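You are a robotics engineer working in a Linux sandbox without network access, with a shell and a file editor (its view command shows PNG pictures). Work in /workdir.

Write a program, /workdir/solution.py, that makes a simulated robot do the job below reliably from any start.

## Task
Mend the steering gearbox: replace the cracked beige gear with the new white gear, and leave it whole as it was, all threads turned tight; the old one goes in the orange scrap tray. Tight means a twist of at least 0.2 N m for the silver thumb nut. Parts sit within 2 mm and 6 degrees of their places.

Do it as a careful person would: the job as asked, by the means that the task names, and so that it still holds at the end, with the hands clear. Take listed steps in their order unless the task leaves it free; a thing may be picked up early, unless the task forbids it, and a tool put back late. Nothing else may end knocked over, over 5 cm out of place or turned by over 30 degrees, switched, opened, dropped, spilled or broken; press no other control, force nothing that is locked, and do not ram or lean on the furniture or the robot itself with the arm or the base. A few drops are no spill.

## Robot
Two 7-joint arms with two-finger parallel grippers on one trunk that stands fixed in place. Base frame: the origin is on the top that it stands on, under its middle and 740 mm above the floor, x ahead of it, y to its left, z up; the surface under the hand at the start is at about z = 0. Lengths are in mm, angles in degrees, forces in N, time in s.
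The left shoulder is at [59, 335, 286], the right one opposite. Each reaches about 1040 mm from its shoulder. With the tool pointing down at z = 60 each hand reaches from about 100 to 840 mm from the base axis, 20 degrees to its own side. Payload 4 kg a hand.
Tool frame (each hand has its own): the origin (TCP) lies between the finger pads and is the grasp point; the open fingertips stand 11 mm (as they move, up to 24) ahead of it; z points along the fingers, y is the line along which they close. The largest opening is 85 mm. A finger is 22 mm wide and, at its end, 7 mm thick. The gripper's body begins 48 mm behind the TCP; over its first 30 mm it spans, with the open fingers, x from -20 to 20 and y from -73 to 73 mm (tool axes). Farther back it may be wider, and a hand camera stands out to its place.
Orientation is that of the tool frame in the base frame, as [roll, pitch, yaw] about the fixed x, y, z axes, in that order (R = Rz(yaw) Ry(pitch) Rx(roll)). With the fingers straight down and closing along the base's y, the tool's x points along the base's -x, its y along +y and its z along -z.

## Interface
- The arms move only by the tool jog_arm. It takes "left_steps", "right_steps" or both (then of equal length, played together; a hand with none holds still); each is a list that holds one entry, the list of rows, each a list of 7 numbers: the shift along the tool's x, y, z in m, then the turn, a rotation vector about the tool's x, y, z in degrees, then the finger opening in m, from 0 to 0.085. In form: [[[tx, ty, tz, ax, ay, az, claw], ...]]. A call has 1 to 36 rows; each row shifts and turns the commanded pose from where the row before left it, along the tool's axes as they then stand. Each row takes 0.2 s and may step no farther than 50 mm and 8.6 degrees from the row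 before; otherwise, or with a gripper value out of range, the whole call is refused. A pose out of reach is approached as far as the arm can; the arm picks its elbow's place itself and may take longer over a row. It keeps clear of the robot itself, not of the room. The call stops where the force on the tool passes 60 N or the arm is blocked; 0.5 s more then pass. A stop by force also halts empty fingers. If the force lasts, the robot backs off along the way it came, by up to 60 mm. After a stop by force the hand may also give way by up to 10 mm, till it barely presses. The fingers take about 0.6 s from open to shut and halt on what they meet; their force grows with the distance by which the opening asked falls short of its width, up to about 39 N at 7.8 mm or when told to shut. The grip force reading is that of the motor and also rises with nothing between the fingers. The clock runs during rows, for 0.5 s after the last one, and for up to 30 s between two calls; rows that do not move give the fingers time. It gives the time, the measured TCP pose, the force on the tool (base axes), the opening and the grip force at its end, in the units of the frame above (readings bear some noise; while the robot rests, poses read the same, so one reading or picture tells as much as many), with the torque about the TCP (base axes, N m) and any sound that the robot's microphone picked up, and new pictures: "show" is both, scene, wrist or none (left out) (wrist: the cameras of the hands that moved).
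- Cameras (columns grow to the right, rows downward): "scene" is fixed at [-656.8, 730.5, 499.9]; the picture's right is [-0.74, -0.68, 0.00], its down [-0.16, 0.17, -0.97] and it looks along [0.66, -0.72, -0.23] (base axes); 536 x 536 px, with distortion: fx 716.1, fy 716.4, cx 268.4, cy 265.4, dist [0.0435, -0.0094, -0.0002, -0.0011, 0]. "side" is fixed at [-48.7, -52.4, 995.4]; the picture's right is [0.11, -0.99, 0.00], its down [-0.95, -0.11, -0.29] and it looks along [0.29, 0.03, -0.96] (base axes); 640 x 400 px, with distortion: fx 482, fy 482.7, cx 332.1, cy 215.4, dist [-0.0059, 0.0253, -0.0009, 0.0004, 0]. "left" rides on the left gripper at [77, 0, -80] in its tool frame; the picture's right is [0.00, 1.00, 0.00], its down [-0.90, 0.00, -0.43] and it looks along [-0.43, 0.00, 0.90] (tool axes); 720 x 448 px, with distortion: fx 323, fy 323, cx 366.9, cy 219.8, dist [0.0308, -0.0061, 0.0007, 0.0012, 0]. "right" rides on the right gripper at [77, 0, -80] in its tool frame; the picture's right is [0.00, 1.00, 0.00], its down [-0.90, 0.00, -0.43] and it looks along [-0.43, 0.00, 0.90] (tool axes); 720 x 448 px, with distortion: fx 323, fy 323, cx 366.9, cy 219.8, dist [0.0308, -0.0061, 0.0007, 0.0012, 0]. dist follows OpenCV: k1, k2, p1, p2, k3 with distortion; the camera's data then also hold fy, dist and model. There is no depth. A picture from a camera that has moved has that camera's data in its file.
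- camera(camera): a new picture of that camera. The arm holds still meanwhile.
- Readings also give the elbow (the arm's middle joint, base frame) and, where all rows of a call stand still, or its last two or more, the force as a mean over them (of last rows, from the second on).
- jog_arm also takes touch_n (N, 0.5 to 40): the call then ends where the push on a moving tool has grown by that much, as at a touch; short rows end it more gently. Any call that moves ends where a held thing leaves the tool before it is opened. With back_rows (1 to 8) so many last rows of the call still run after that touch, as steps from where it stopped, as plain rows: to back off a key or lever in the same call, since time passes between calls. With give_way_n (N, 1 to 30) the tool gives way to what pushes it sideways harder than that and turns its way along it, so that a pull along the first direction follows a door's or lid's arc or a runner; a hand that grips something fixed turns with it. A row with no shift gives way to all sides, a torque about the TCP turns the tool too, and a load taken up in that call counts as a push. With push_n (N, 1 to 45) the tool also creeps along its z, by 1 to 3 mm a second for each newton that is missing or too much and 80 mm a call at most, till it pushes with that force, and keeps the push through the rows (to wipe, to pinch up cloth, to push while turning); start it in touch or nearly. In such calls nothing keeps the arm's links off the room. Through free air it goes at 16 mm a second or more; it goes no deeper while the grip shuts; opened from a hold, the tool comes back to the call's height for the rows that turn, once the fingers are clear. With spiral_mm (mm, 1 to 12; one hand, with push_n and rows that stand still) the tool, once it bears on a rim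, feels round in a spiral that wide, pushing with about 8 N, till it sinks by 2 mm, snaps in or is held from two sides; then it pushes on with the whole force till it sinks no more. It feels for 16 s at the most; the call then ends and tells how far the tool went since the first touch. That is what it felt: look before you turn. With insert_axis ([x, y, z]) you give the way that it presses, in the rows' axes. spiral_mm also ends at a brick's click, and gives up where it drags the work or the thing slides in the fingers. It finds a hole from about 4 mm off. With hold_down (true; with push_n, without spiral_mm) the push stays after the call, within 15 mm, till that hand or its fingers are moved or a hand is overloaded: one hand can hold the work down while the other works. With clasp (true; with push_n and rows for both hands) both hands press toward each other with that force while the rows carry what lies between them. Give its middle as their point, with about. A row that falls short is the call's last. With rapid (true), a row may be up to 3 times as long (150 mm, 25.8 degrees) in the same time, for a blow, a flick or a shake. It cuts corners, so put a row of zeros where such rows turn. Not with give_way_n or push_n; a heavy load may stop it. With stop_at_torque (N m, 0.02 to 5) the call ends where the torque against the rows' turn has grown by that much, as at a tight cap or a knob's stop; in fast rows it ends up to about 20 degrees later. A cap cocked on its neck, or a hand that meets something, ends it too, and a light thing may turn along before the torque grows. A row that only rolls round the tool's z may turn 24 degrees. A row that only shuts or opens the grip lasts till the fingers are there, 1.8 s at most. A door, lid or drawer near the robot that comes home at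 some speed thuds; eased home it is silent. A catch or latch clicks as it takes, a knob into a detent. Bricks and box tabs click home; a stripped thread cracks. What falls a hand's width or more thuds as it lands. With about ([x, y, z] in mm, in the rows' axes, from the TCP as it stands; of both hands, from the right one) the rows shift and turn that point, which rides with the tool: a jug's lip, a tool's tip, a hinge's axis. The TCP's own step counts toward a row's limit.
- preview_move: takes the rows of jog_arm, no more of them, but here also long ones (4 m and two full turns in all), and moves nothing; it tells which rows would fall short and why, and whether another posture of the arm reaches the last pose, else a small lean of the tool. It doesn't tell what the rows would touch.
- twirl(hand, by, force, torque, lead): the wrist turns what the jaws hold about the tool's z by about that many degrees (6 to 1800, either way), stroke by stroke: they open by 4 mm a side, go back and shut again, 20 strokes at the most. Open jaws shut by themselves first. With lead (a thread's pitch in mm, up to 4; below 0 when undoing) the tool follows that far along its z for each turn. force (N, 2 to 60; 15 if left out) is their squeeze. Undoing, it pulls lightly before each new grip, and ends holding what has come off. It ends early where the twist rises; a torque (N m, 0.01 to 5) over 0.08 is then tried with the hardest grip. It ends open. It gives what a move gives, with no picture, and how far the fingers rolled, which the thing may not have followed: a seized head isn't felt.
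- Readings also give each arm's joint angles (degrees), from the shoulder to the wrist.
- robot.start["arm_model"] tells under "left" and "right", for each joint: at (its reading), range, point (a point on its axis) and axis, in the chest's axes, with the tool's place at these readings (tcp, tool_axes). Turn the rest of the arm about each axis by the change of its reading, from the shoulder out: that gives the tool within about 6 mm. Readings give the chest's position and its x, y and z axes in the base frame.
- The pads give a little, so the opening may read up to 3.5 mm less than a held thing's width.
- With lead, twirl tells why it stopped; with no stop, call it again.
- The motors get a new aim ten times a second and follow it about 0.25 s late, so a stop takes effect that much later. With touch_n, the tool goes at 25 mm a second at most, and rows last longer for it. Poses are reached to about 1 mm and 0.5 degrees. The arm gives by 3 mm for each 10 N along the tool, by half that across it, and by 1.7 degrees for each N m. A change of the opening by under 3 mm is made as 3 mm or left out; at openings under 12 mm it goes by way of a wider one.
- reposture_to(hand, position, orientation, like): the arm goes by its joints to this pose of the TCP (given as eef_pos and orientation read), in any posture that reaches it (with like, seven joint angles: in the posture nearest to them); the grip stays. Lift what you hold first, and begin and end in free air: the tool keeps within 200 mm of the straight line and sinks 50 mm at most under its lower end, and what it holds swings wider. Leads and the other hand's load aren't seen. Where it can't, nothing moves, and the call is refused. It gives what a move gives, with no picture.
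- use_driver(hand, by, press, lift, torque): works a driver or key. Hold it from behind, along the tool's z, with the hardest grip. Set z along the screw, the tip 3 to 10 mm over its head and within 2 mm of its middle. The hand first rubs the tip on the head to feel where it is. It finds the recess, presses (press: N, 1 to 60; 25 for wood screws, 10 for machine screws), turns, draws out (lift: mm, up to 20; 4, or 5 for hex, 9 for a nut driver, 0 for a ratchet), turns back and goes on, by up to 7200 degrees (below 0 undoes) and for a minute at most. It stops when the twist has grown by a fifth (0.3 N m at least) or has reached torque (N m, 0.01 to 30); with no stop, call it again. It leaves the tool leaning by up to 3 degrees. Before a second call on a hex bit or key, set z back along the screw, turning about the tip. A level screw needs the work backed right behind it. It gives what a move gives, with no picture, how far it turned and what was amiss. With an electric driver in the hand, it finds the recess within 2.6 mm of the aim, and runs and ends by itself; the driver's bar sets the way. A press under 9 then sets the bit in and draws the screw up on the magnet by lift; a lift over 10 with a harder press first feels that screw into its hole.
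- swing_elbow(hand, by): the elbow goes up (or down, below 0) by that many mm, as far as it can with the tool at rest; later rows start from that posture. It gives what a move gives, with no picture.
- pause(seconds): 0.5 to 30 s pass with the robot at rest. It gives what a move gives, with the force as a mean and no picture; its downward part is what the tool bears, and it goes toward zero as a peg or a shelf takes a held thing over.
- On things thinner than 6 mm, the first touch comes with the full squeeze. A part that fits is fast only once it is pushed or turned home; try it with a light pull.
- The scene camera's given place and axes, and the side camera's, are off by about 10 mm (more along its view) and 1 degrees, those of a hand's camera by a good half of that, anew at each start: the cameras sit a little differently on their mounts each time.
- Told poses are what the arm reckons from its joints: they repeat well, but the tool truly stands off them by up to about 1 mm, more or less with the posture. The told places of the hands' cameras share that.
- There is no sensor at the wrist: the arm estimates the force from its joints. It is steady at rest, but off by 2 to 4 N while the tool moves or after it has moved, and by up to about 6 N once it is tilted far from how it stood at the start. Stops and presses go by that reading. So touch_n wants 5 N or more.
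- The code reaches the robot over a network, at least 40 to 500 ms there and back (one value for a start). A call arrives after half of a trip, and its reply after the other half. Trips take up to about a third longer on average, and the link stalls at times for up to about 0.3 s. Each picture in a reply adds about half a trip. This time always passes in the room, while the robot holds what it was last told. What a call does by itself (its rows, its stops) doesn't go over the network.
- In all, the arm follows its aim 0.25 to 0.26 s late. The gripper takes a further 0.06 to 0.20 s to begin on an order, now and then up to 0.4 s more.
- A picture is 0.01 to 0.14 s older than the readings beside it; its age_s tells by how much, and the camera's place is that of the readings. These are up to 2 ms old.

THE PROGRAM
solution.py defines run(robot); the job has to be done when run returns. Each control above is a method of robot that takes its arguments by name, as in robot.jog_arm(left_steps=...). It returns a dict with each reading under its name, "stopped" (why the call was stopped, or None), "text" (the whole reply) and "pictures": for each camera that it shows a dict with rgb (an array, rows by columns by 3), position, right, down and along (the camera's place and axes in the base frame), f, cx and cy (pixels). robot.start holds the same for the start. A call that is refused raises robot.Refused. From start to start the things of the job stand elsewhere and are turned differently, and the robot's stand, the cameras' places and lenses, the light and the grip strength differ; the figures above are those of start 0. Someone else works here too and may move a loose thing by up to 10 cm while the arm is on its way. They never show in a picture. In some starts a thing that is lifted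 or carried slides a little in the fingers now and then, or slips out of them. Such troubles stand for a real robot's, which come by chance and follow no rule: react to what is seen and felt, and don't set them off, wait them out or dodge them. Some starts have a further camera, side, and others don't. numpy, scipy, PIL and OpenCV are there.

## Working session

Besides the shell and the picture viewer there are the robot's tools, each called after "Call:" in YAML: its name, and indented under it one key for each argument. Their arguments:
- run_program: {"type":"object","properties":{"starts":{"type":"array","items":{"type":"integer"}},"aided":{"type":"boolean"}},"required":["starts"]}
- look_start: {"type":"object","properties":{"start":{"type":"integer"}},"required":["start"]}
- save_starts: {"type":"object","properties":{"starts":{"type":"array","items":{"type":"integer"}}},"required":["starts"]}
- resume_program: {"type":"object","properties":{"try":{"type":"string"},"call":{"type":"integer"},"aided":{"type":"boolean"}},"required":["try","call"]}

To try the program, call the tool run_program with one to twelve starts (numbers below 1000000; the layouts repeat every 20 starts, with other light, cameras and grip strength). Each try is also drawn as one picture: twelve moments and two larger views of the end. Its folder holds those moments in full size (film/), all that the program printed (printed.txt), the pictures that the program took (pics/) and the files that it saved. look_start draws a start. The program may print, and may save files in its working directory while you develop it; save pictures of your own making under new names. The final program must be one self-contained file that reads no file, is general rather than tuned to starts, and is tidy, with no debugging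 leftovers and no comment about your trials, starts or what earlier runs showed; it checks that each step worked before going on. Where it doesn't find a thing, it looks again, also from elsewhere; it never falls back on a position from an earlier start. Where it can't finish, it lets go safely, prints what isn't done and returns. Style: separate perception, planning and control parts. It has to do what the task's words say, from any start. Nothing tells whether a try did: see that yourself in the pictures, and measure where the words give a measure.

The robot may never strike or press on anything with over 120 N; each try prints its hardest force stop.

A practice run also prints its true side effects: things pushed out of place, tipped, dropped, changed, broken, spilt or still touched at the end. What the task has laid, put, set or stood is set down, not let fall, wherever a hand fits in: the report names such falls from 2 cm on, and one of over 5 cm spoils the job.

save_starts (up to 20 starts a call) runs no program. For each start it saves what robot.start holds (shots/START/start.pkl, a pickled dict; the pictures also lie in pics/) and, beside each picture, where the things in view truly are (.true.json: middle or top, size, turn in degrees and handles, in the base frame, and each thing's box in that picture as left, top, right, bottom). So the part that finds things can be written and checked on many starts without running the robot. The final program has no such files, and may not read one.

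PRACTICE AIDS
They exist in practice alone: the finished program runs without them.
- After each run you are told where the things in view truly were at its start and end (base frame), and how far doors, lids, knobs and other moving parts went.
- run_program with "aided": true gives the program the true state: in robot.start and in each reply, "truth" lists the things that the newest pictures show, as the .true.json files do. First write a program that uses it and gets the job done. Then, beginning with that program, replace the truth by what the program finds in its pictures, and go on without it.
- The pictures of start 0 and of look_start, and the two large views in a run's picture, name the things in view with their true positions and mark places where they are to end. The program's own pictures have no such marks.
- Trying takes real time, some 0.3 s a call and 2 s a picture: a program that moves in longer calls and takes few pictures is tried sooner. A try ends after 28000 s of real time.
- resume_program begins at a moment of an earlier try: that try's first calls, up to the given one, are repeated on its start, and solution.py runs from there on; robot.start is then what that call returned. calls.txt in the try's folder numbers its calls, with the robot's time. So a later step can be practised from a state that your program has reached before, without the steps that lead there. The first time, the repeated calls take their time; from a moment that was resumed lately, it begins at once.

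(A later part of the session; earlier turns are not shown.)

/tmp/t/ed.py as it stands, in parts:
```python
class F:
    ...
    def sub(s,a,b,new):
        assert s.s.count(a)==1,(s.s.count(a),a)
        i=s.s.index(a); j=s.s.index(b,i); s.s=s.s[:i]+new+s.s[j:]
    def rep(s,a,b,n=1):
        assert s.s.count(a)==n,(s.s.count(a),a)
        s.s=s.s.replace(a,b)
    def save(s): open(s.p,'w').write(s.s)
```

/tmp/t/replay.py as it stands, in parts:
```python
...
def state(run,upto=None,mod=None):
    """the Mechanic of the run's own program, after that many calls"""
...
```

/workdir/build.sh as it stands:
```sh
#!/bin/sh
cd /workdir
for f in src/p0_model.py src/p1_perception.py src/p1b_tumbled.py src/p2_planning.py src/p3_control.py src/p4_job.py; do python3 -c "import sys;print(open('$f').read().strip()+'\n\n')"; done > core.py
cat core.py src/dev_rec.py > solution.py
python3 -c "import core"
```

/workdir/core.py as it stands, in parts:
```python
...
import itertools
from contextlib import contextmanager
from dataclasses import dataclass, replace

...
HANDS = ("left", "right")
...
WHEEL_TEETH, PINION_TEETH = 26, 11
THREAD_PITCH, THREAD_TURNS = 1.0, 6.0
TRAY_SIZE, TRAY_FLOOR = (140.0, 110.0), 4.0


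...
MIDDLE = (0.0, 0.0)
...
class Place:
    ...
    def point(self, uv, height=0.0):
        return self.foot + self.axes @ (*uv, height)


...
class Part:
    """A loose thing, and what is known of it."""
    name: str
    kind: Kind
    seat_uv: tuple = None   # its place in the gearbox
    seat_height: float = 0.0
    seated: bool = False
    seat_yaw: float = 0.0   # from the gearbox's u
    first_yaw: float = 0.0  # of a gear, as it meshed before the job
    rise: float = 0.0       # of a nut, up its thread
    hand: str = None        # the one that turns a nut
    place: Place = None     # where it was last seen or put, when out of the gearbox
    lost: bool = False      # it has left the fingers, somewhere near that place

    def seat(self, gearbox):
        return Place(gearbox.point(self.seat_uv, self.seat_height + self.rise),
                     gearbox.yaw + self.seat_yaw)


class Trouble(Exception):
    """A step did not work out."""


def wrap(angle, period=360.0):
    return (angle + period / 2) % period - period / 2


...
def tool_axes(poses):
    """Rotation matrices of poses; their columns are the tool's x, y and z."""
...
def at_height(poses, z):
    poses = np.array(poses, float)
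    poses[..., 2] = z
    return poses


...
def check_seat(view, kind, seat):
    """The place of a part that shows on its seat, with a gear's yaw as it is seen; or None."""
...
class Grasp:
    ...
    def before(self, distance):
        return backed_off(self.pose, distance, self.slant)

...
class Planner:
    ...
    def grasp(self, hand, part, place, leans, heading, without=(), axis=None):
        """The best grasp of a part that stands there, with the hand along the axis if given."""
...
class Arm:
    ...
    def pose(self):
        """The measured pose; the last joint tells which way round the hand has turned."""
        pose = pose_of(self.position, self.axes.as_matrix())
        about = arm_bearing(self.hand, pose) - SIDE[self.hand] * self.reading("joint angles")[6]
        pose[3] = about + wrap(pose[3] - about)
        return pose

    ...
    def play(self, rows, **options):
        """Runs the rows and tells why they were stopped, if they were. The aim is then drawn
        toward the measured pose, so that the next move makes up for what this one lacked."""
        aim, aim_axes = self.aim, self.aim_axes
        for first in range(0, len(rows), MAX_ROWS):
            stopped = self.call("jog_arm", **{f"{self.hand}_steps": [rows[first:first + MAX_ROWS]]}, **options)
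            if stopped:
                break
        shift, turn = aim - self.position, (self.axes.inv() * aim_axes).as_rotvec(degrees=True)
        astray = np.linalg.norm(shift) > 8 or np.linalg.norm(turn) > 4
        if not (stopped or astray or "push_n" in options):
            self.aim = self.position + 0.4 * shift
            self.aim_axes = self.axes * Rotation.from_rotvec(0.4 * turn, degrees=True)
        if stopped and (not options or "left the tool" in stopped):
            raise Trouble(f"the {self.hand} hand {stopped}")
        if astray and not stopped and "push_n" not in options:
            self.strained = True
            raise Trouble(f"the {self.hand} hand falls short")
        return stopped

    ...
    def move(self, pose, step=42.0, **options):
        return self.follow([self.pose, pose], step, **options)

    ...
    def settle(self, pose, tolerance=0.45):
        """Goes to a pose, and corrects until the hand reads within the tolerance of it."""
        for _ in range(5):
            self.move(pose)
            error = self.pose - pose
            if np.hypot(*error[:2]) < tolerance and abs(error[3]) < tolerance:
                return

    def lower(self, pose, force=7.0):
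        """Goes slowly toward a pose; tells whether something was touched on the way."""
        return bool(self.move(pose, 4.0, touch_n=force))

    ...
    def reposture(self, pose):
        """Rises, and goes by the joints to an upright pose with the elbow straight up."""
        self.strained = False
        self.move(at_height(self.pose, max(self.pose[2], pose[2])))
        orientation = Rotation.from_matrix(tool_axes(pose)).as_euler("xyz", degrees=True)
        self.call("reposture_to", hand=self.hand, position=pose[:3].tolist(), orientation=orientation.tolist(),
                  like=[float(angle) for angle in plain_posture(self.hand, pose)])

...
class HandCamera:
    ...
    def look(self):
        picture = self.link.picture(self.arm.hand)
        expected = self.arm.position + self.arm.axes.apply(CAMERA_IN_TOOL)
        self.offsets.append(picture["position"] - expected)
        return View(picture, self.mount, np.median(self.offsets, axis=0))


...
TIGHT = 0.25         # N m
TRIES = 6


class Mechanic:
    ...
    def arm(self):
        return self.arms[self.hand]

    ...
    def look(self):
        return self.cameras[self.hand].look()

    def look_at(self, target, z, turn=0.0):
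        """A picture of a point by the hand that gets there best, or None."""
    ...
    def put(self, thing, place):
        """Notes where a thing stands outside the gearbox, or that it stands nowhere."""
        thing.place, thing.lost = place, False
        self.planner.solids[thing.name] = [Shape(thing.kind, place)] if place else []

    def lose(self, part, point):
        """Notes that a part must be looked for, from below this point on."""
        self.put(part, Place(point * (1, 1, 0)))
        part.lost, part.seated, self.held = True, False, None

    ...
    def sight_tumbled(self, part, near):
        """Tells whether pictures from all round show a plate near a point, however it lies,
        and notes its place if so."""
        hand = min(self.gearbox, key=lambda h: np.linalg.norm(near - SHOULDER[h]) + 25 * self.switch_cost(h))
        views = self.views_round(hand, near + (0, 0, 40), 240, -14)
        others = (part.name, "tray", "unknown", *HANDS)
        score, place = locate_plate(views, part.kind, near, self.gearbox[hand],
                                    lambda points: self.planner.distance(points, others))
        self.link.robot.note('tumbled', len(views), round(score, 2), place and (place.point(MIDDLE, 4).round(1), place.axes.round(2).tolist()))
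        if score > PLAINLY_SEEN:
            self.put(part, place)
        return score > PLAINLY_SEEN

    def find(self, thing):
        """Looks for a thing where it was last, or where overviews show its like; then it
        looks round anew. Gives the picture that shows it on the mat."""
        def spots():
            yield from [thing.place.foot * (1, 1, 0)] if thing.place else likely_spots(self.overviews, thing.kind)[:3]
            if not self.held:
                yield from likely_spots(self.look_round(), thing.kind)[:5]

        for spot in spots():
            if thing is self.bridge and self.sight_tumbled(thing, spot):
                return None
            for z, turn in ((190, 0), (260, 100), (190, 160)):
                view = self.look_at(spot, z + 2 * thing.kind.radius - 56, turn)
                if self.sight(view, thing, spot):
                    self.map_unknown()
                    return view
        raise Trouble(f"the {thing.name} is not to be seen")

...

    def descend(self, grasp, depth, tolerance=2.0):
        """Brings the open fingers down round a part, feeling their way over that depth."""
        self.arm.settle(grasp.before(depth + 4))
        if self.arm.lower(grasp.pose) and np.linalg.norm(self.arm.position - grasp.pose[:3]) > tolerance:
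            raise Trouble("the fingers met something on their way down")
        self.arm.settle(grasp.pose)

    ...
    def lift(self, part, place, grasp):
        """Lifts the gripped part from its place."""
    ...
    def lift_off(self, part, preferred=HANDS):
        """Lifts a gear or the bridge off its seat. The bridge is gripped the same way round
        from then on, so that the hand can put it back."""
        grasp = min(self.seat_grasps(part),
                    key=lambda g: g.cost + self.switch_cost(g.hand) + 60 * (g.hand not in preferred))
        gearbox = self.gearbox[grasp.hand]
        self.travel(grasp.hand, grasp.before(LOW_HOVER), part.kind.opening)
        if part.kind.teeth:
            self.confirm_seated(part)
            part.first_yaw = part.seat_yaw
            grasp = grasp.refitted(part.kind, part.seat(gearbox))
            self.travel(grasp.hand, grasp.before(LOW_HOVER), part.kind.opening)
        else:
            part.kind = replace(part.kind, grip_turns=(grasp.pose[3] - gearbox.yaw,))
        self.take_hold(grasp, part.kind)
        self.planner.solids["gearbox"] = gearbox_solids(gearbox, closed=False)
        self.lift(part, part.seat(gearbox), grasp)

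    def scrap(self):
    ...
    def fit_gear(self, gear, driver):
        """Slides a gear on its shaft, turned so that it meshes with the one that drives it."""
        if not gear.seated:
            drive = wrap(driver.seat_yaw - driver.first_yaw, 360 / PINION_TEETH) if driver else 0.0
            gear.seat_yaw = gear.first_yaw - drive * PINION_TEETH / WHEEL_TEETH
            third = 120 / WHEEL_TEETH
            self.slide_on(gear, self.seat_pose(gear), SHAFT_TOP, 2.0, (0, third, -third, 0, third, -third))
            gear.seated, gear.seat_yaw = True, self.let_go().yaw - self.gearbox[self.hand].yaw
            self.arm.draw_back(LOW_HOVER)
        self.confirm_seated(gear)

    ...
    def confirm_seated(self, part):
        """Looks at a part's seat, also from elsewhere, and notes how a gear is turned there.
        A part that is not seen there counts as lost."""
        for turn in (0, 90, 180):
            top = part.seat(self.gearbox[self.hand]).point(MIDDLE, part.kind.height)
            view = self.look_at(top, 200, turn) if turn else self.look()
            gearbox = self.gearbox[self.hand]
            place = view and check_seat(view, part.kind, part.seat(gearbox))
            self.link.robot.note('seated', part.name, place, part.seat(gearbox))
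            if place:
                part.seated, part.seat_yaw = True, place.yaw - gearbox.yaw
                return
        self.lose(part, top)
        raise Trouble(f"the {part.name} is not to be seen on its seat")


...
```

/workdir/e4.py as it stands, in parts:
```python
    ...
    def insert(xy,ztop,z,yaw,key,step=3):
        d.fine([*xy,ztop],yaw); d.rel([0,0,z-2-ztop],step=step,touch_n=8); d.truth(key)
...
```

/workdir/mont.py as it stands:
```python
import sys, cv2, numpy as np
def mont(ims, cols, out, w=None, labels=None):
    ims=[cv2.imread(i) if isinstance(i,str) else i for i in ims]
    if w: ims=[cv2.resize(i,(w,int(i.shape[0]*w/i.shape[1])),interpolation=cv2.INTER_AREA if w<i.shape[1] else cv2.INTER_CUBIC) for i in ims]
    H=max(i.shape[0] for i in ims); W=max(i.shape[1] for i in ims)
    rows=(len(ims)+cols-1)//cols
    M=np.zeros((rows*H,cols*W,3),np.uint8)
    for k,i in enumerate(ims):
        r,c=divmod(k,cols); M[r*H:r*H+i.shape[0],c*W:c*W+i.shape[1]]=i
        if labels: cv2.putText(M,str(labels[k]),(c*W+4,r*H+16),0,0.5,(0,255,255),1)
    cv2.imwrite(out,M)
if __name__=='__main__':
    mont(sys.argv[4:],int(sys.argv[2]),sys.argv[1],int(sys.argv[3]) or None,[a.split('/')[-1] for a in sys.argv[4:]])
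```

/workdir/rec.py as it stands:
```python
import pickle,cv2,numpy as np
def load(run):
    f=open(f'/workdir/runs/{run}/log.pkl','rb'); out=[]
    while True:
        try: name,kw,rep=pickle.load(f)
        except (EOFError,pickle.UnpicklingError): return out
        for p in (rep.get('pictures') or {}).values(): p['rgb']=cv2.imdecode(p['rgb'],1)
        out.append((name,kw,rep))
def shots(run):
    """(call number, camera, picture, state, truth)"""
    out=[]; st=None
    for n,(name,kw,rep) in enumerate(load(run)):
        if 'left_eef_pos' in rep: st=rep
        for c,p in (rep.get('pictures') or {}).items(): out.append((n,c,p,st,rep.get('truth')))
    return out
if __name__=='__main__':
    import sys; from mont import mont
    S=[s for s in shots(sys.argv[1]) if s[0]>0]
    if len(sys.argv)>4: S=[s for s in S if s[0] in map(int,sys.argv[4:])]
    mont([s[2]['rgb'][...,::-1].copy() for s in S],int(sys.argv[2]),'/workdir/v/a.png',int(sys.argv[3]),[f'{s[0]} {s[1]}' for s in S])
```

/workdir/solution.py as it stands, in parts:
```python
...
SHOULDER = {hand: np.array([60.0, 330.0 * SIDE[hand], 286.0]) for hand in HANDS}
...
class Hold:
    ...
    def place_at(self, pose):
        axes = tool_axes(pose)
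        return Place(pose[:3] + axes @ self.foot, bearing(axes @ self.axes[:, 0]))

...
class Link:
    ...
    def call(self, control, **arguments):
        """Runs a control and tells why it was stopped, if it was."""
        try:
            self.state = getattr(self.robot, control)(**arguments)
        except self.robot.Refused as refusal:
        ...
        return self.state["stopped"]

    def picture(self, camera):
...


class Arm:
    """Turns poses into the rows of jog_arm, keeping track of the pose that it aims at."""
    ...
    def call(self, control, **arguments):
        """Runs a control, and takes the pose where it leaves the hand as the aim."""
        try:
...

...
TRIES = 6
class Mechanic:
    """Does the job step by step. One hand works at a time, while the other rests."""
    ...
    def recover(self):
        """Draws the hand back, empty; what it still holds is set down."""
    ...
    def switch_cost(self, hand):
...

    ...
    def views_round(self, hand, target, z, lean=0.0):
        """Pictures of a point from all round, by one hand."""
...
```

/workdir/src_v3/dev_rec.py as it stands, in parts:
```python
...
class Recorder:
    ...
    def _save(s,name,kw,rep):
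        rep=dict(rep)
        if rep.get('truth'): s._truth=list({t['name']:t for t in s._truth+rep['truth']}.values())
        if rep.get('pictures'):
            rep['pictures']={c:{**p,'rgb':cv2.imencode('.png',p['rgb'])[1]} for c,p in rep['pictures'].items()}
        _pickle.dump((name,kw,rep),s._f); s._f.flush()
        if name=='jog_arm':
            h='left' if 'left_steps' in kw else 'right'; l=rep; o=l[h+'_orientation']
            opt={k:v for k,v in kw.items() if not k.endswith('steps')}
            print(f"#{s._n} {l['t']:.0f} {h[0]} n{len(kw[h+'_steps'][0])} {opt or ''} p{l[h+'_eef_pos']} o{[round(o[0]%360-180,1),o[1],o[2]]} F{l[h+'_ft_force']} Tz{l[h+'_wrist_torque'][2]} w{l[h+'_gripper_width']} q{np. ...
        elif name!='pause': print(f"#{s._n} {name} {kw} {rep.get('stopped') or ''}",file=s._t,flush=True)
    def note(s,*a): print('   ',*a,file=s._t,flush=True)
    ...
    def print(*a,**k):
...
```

```bash
cd /workdir && cat > /tmp/t/low.py <<'E'
import re,glob,numpy as np
out=[]
for f in sorted(glob.glob('/workdir/runs/01[07]_*/trace.txt')):
    L=[l for l in open(f) if l.startswith('#') and ' p[' in l]
    P=[np.array(eval(re.search(r' p(\[[^]]*\])',l)[1])) for l in L]; W=[float(re.search(r' w([-0-9.]+)',l)[1]) for l in L]
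    for i,l in enumerate(L):
        if "'touch_n': 7.0" in l and W[i]>28.6:
            j=i+1
            while j<len(L) and j<i+7 and W[j]>W[i]-3: j+=1
            if j<len(L) and W[j]<W[i]-3: out.append((round(P[i][2]-P[j-1][2],1),j-i-1,'stopped' in l,f.split('/')[-2],l.split()[0]))
a=np.array([o[0] for o in out]); print(len(a),np.percentile(a,[0,1,10,50,90,99,100])); print(sorted(out)[-8:]); print([o for o in out if o[1]>=4][:20]); print([o for o in out if o[2]][:30])
E
python3 /tmp/t/low.py; cat /tmp/t/t8.py; cat /tmp/t/cases.py
```

```text
367 [-1.9 -1.5 -1.  -0.1  0.7  1.6  2. ]
[(np.float64(1.3), 2, False, '010_start11', '#271'), (np.float64(1.3), 2, False, '017_start41', '#495'), (np.float64(1.4), 3, False, '017_start41', '#179'), (np.float64(1.6), 1, False, '017_start29', '#269'), (np.float64(1.6), 2, False, '017_start32', '#451'), (np.float64(1.6), 3, False, '010_start21', '#159'), (np.float64(1.7), 1, False, '010_start7', '#399'), (np.float64(2.0), 1, False, '010_start6', '#577')]
[(np.float64(-1.1), 6, False, '010_start10', '#53'), (np.float64(0.1), 5, False, '010_start10', '#212'), (np.float64(0.4), 4, False, '010_start10', '#401'), (np.float64(-0.1), 6, False, '010_start11', '#52'), (np.float64(-1.1), 4, False, '010_start11', '#106'), (np.float64(1.1), 5, False, '010_start11', '#294'), (np.float64(0.8), 5, False, '010_start11', '#347'), (np.float64(0.0), 5, False, '010_start11', '#396'), (np.float64(-0.3), 5, False, '010_start13', '#349'), (np.float64(0.4), 4, False, '010_start13', '#373'), (np.float64(0.1), 4, False, '010_start13', '#394'), (np.float64(-0.5), 5, False, '010_start13', '#419'), (np.float64(-1.4), 5, False, '010_start13', '#577'), (np.float64(-0.5), 4, False, '010_start21', '#51'), (np.float64(0.0), 4, False, '010_start21', '#107'), (np.float64(-1.0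), 5, False, '010_start21', '#252'), (np.float64(0.3), 4, False, '010_start21', '#275'), (np.float64(-1.5), 5, False, '010_start21', '#304'), (np.float64(0.5), 5, False, '010_start21', '#399'), (np.float64(-0.2), 5, False, '010_start3', '#179')]
[]
from cases import *
import os
from multiprocessing import Pool
def one(path):
    cv2.setNumThreads(1)
    d=load(path)
    if len(d['V'])<3: return f'{path[14:]} only {len(d["V"])} views'
    s,p,S=true_fit(d); t=time.time()
    s2,p2=locate_plate(d['V'],BRIDGE,d['near'],d['box'],planner(d).distance)
    e=max(np.linalg.norm(p.point(uv,4)-p2.point(uv,4)) for uv in ((77,0),(-77,0))) if p2 else 999; tn=np.degrees(np.arccos(min(1,abs(p.axes[:,2]@p2.axes[:,2])))) if p2 else 0
    P=planner(d); s3=0
    if os.environ.get('FALSE'):
        class Grown:
            def distance(s,q): return Shape(BRIDGE,p).distance(q)-1
        P.solids['b']=[Grown()]; s3,p3=locate_plate(d['V'],BRIDGE,d['near'],d['box'],P.distance)
    return f"{path[14:]} false {s3:.2f} n{len(d['V'])} c{d['br']['centre']} tilt {d['br']['tilt']} off {np.hypot(*(np.array(d['br']['centre'])-d['near'])[:2]):.0f} true {s:.2f} (e{np.linalg.norm(p.point(MIDDLE,4)-d['br']['centre']):.1f}) found {s2:.2f} err {e:.1f} {tn:.0f}deg {time.time()-t:.1f}s {'' if e<3 and tn<5 else 'BAD'}"
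if __name__=='__main__':
    paths=sorted(sum((glob.glob(f'/workdir/runs/{a}/case*.pkl') if 'pkl' not in a else ['/workdir/runs/'+a] for a in sys.argv[1:]),[]))
    with Pool(2) as P:
        for r in P.imap(one,paths): print(r,flush=True)
import sys,time,pickle,glob; sys.path.insert(0,'/workdir')
from core import *
from mont import mont
def load(path):
    d=pickle.load(open(path,'rb')); V=[]
    for p,e,g in d['views']:
        m=Mount(); m.error=e; p=dict(p,rgb=cv2.imdecode(p['rgb'],1)); V.append(View(p,m,np.array(p['position'])-g))
    d['V']=V; d['box']=Place(*d['gearbox']); d['br']=[t for t in d['truth'] if 'bridge' in t['name']][0]
    return d
def draw(views,kind,places,out=None,centre=None,cols=3,w=520):
    uv=plate_rim(kind,3)[0]; ims=[]
    for v in views:
        im=v.rgb[...,::-1].astype(np.uint8).copy(); c=v.project(places[0].point(MIDDLE) if centre is None else np.array(centre,float)).astype(int); im=cv2.resize(im,None,fx=2,fy=2,interpolation=cv2.INTER_CUBIC)
        for place,cs in zip(places,(((255,0,255),(0,255,255)),((255,0,0),(0,0,255)))):
          for h,col in zip((0,kind.height),cs):
            for p in v.project(place.foot+np.insert(uv,2,h,axis=1)@place.axes.T): cv2.circle(im,(int(2*p[0]+1),int(2*p[1]+1)),1,col,-1)
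        im=np.pad(im,((260,260),(260,260),(0,0))); x,y=np.clip(2*c,0,(1440,896)); ims.append(im[y:y+520,x:x+520])
    if out: mont(ims,min(cols,len(ims)),out,w)
    return ims
def planner(d):
    P=Planner(); P.solids={'g':gearbox_solids(d['box'],False),'s':stand_solids()}
    for n,f,y in d['others']:
        if n!='tray': P.solids[n]=[Shape(NUT if 'nut' in n else double_gear('white') if 'red' not in n else OUTPUT_GEAR,Place(f,y))]
    return P
def true_fit(d,S=None):
    """the best fit near the true centre, with the true yaw and tilt"""
    S=S or PlateSearch(d['V'],BRIDGE,d['near'],d['box'],planner(d).distance); b=d['br']; t=np.radians(b['tilt']); A=[]
    for az in np.radians(np.arange(0,360,6)):
        n=np.array([np.sin(t)*np.cos(az),np.sin(t)*np.sin(az),np.cos(t)]); h=np.append(turned((1,0),b['yaw']),0)
        if abs(n[2])<0.03: us=[h*np.cos(e)+np.array([0,0,np.sin(e)]) for e in np.radians(np.arange(-80,81,6))] if abs(n@h)<0.08 else []
        else: us=[h-np.array([0,0,(h@n)/n[2]])]
        for u in us:
            u=u-n*(u@n); u=-u/np.linalg.norm(u); A.append(np.stack([u,np.cross(n,u),n],-1))
    A=np.array(A); F=np.array(b['centre'])-4*A[:,:,2]; s=S.scores(F,A,2.5); rng=np.random.default_rng(0); fits=[(s[i],F[i],A[i]) for i in np.argsort(-s)[:4]]
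    for blur in (2.5,1.3,.6): fits=[S.refined(f,a,blur,rng) for _,f,a in fits]
    s,f,a=max(fits,key=lambda x:x[0]); return s,Place(f,bearing(a[:,0]),a),S
```

```bash
cd /workdir && cat > /tmp/t/e1.py <<'E'
import sys; sys.path.insert(0,'/tmp/t')
from ed import F
f=F('p0_model.py')
f.rep("from contextlib import contextmanager\n","from contextlib import contextmanager, suppress\n")
f.rep('''    """A step did not work out."""
''','''    """A step did not work out."""


class OutOfReach(Trouble):
    """A hand has fallen short of a pose."""
''')
f.rep("    rise: float = 0.0       # of a nut, up its thread\n","    rise: float = 0.0       # of a nut up its thread, or of a gear that is out of mesh\n")
f.rep("THREAD_PITCH, THREAD_TURNS = 1.0, 6.0\n","THREAD_PITCH, THREAD_TURNS = 1.0, 6.0\nOUT_OF_MESH = 10.0   # how much higher a gear stands on the teeth of its driver\n")
f.save()
f=F('p3_control.py')
f.rep('''            raise Trouble(f"the {self.hand} hand falls short")''','''            raise OutOfReach(f"the {self.hand} hand falls short")''')
f.rep('''        """Rises, and goes by the joints to an upright pose with the elbow straight up."""
        self.strained = False
        self.move(at_height(self.pose, max(self.pose[2], pose[2])))
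''','''        """Rises as far as it can, and goes by the joints to an upright pose with the elbow up."""
        with suppress(OutOfReach):
            self.move(at_height(self.pose, max(self.pose[2], pose[2])))
        self.strained = False
''')
f.save()
f=F('p4_job.py')
f.rep("TRIES = 6\n","TRIES = 10\n")
f.rep('''        self.arm.settle(grasp.before(depth + 4))
        if self.arm.lower(grasp.pose) and np.linalg.norm(self.arm.position - grasp.pose[:3]) > tolerance:
            raise''','''        self.arm.settle(grasp.before(depth + 4))
        self.arm.lower(grasp.pose)
        if (grasp.pose[:3] - self.arm.position) @ tool_axes(grasp.pose)[:, 2] > tolerance:
            raise''')
f.rep("def descend(self, grasp, depth, tolerance=2.0):","def descend(self, grasp, depth, tolerance=2.5):")
f.rep('''        others = (part.name, "tray", "unknown", *HANDS)
''','''        others = ("unknown", *HANDS, *(thing.name for thing in self.things))
''')
f.rep('''        for spot in spots():
            if thing is self.bridge''','''        if thing.lost and self.sight_fallen_back(thing):
            raise Trouble(f"the {thing.name} has fallen onto its seat")
        for spot in spots():
            if thing is self.bridge''')
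f.rep('''    def find(self, thing):''','''    def sight_seated(self, view, part, rise):
        """Tells whether a picture shows a part that high on its seat, and notes it there if so."""
        gearbox = self.gearbox[self.hand]
        place = view and check_seat(view, part.kind, replace(part, rise=rise).seat(gearbox))
        self.link.robot.note('seated', part.name, rise, place)
        if place:
            self.put(part, None)
            part.seated, part.rise, part.seat_yaw = True, rise, place.yaw - gearbox.yaw
        return bool(place)

    def sight_fallen_back(self, part):
        """Tells whether a part that was lost over its seat shows there."""
        top = part.seat(next(iter(self.gearbox.values()))).point(MIDDLE, part.kind.height)
        if np.hypot(*(top - part.place.foot)[:2]) > 20:
            return False
        view = self.look_at(top, 200)
        return any(self.sight_seated(view, part, rise) for rise in ((0, OUT_OF_MESH) if part.kind.teeth else [part.rise]))

    def find(self, thing):''')
f.rep('''            self.confirm_seated(part)
            part.first_yaw = part.seat_yaw
''','''            self.confirm_seated(part)
            if part.first_yaw is None:
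                part.first_yaw = part.seat_yaw
''')
f.rep('''        self.lift(part, part.seat(gearbox), grasp)
''','''        place, part.rise = part.seat(gearbox), 0.0
        self.lift(part, place, grasp)
''')
f.rep('''        if not gear.seated:
            drive =''','''        if gear.seated and gear.rise:
            self.lift_off(gear)
        if not gear.seated:
            drive =''')
f.sub('''        for turn in (0, 90, 180):
            top = part.seat(self.gearbox[self.hand])''','''        self.lose(part, top)''','''        top = part.seat(self.gearbox[self.hand]).point(MIDDLE, part.kind.height)
        for turn in (0, 90, 180):
            if self.sight_seated(self.look_at(top, 200, turn) if turn else self.look(), part, part.rise):
                return
''')
f.save()
f=F('p0_model.py')
f.rep("    first_yaw: float = 0.0  # of a gear","    first_yaw: float = None  # of a gear")
f.save()
E
python3 /tmp/t/e1.py && ./build.sh && grep -n "first_yaw" core.py && sed -i "s/for n,f,y in d\['others'\]:/for n,f,y in []:/" /tmp/t/cases.py && cd /tmp/t && OMP_NUM_THREADS=1 timeout 550 python3 t8.py "017_start2[38]" "017_start3[57]" | cut -c1-150
```

```text
131:    first_yaw: float = None  # of a gear, as it meshed before the job
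1922:            if part.first_yaw is None:
1923:                part.first_yaw = part.seat_yaw
1950:        self.new.first_yaw = old.first_yaw
2094:            drive = wrap(driver.seat_yaw - driver.first_yaw, 360 / PINION_TEETH) if driver else 0.0
2095:            gear.seat_yaw = gear.first_yaw - drive * PINION_TEETH / WHEEL_TEETH
017_start23/case338.pkl false 0.00 n5 c[38.0, 118.0, 4.0] tilt 180 off 73 true 0.42 (e0.7) found 0.42 err 0.1 0deg 6.7s 
017_start23/case365.pkl false 0.00 n5 c[211.0, 11.0, 4.0] tilt 0 off 72 true 0.44 (e0.6) found 0.44 err 0.1 0deg 6.5s 
017_start23/case391.pkl false 0.00 n5 c[359.0, -200.0, 4.0] tilt 0 off 0 true 0.47 (e0.5) found 0.47 err 0.2 0deg 6.3s 
017_start23/case414.pkl false 0.00 n5 c[255.0, 105.0, 7.0] tilt 173 off 32 true 0.44 (e0.6) found 0.44 err 0.2 0deg 8.2s 
017_start23/case571.pkl false 0.00 n5 c[244.0, -178.0, 4.0] tilt 0 off 37 true 0.48 (e0.3) found 0.48 err 0.3 0deg 5.9s 
017_start23/case614.pkl false 0.00 n5 c[233.0, 97.0, 4.0] tilt 180 off 72 true 0.38 (e1.1) found 0.38 err 0.8 1deg 7.8s 
017_start23/case658.pkl false 0.00 n5 c[321.0, -260.0, 4.0] tilt 180 off 1 true 0.48 (e1.0) found 0.48 err 0.1 0deg 7.3s 
017_start23/case680.pkl false 0.00 n5 c[323.0, -260.0, 4.0] tilt 180 off 2 true 0.49 (e0.6) found 0.49 err 0.3 0deg 7.4s 
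017_start28/case348.pkl false 0.00 n5 c[211.0, 181.0, 52.0] tilt 156 off 10 true 0.39 (e1.4) found 0.38 err 0.4 0deg 8.4s 
017_start28/case391.pkl false 0.00 n5 c[257.0, 55.0, 23.0] tilt 133 off 23 true 0.35 (e0.6) found 0.35 err 0.2 0deg 8.0s 
017_start28/case434.pkl false 0.00 n5 c[281.0, -154.0, 4.0] tilt 180 off 44 true 0.46 (e0.4) found 0.46 err 0.6 0deg 7.8s 
017_start35/case246.pkl false 0.00 n5 c[297.0, 23.0, 6.0] tilt 175 off 41 true 0.44 (e0.6) found 0.44 err 0.1 0deg 7.5s 
017_start35/case281.pkl false 0.00 n5 c[302.0, -557.0, 4.0] tilt 180 off 3 true 0.46 (e0.8) found 0.46 err 0.6 0deg 7.5s 
017_start35/case304.pkl false 0.00 n5 c[262.0, -21.0, 27.0] tilt 116 off 65 true 0.21 (e1.1) found 0.21 err 0.9 0deg 7.8s 
017_start35/case506.pkl false 0.00 n5 c[200.0, -15.0, 96.0] tilt 180 off 2 true 0.24 (e0.4) found 0.24 err 0.1 0deg 9.5s 
017_start35/case542.pkl false 0.00 n5 c[213.0, 151.0, 34.0] tilt 20 off 57 true 0.39 (e0.6) found 0.39 err 0.3 0deg 7.7s 
017_start37/case251.pkl false 0.00 n5 c[200.0, -15.0, 142.0] tilt 1 off 67 true 0.04 (e7.6) found 0.39 err 185.3 9deg 7.7s BAD
017_start37/case270.pkl false 0.00 n5 c[200.0, -15.0, 142.0] tilt 1 off 8 true 0.05 (e7.8) found 0.37 err 187.7 12deg 8.5s BAD
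017_start37/case293.pkl false 0.00 n5 c[200.0, -15.0, 142.0] tilt 1 off 7 true 0.05 (e3.1) found 0.37 err 189.4 3deg 7.6s BAD
017_start37/case311.pkl false 0.00 n5 c[200.0, -15.0, 142.0] tilt 1 off 3 true 0.05 (e2.1) found 0.38 err 182.2 18deg 8.4s BAD
017_start37/case332.pkl false 0.00 n5 c[200.0, -15.0, 142.0] tilt 1 off 1 true 0.05 (e1.0) found 0.38 err 182.1 15deg 7.0s BAD
017_start37/case354.pkl false 0.00 n5 c[200.0, -15.0, 142.0] tilt 1 off 1 true 0.06 (e2.9) found 0.38 err 181.5 15deg 7.3s BAD
```

```bash
cd /workdir && cat > src/dev_drop2.py <<'E'


# ---- development only: lets gears and nuts go on purpose, to see how they land ----
CHANCE=0.6
_S=dict(rows=None,m=None,rng=None,n={})
_lift=Mechanic.lift
def lift(self,part,place,grasp):
    if _S['rng'] is None: _S['rng']=np.random.default_rng(int(abs(np.sum(self.link.robot.start['left_eef_pos']))*10+SEED))
    r=_S['rng']; _S['m']=self; key=(part.name,part.seated)
    _S['rows']=None
    if part.kind.is_round and _S['n'].get(key,0)<1 and r.random()<CHANCE and (WHO is None or any(w in part.name for w in WHO)):
        _S['rows']=int(r.integers(3,8) if r.random()<0.4 else r.integers(8,32)); _S['key']=key
    return _lift(self,part,place,grasp)
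Mechanic.lift=lift
_play=Arm.play
def play(self,rows,**o):
    m=_S['m']
    if _S['rows'] is None or not m.held or self.opening or 'push_n' in o: return _play(self,rows,**o)
    if _S['rows']>=len(rows): _S['rows']-=len(rows); return _play(self,rows,**o)
    k=_S['rows']; _S['rows']=None; _S['n'][_S['key']]=1; part=m.held
    rows=[list(r) for r in rows[:k+3]]
    for r in rows[k:]: r[6]=(self.width+8)/1000
    self.call('jog_arm',**{f'{self.hand}_steps':[rows[-36:]]},**o)
    m.link.robot.note('DROP',part.name,_S['key'],k,self.position); _S['last']=part
    self.opening=self.width+1; self.width_hack=True
    m.lose(part,m.hold.place_at(self.pose).foot)
    raise Trouble('dropped on purpose')
Arm.play=play
_find=Mechanic.find
def find(self,thing):
    if _S.get('last') is thing and thing.lost:
        _S['last']=None; near=thing.place.foot
        hand=min(self.gearbox,key=lambda h:np.linalg.norm(near-SHOULDER[h])+25*self.switch_cost(h))
        got=self.views_round(hand,near+(0,0,40),220,-14)
        word={'nut':'thumb nut','red':'red','blue':'blue','cracked':'cracked','new':'new white'}[thing.name.split()[0]]
        tr=[t for t in self.link.robot._truth if word in t['name']]
        self.link.robot.note('LANDED',thing.name,'near',near.round(),'box',self.gearbox[hand].foot.round(),round(self.gearbox[hand].yaw),[(t.get('centre'),t.get('tilt')) for t in tr])
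        _pickle.dump(dict(name=thing.name,views=[(dict(v.picture,rgb=cv2.imencode('.png',v.picture['rgb'])[1]),v.mount.error,v.given_place) for v in got],near=near,gearbox=(self.gearbox[hand].foot,self.gearbox[hand].yaw),
            truth=self.link.robot._truth,last=self.link.state.get('truth'),seated=[t.name for t in self.things if t.seated],others=[(t.name,t.place.foot,t.place.yaw) for t in self.things if t.place and t is not thing]),open(f'round{self.link.robot._n}.pkl','wb'))
    return _find(self,thing)
Mechanic.find=find
_persist=Mechanic.persist
def persist(self,words,step,arguments):
    unseen=0
    for _ in range(TRIES):
        try: step(*arguments); return True
        except Trouble as t:
            print(f"Trying to {words}: {t}"); self.recover(); unseen+='not to be seen' in str(t) and 'seat' not in str(t)
            if unseen>=UNSEEN: break
    return False
Mechanic.persist=persist
SEED,WHO,UNSEEN=0,None,1
E
./build.sh && cat src/dev_drop2.py >> solution.py && python3 -c "import solution" && python3 - <<'E'
import rec
L=rec.load('017_start36')
for n in (100,143,146,150,160):
    print(n,[(t['name'],t.get('centre'),t.get('tilt')) for t in L[n][2].get('truth') or [] if 'nut' in t['name']])
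E
```

```text
100 [('silver thumb nut', [200.0, 200.0, 8.0], 0), ('silver thumb nut', [232.0, 62.0, 108.0], 0), ('silver thumb nut', [200.0, -94.0, 108.0], 0)]
143 [('silver thumb nut', [200.0, 200.0, 8.0], 0), ('silver thumb nut', [232.0, 62.0, 159.0], 0), ('silver thumb nut', [200.0, -94.0, 108.0], 0)]
146 [('silver thumb nut', [200.0, 200.0, 8.0], 0), ('silver thumb nut', [288.0, 316.0, 8.0], 0), ('silver thumb nut', [200.0, -94.0, 108.0], 0)]
150 [('silver thumb nut', [200.0, 200.0, 8.0], 0), ('silver thumb nut', [288.0, 316.0, 8.0], 0), ('silver thumb nut', [200.0, -94.0, 108.0], 0)]
160 [('silver thumb nut', [200.0, 200.0, 8.0], 0), ('silver thumb nut', [288.0, 316.0, 8.0], 0), ('silver thumb nut', [200.0, -94.0, 109.0], 0)]
```

```bash
cd /workdir && sed -i "s/        if rep.get('truth'): s._truth=/        if rep.get('truth'): s._last=rep['truth']; s._truth=/" src/dev_rec.py && sed -i "s/tr=\[t for t in self.link.robot._truth if word in t\['name'\]\]/tr=[t for t in self.link.robot._last if word in t['name']]/; s/last=self.link.state.get('truth')/last=self.link.robot._last/" src/dev_drop2.py && ./build.sh && cat src/dev_drop2.py >> solution.py && python3 -c "import solution"
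```

```text
(no output)
```

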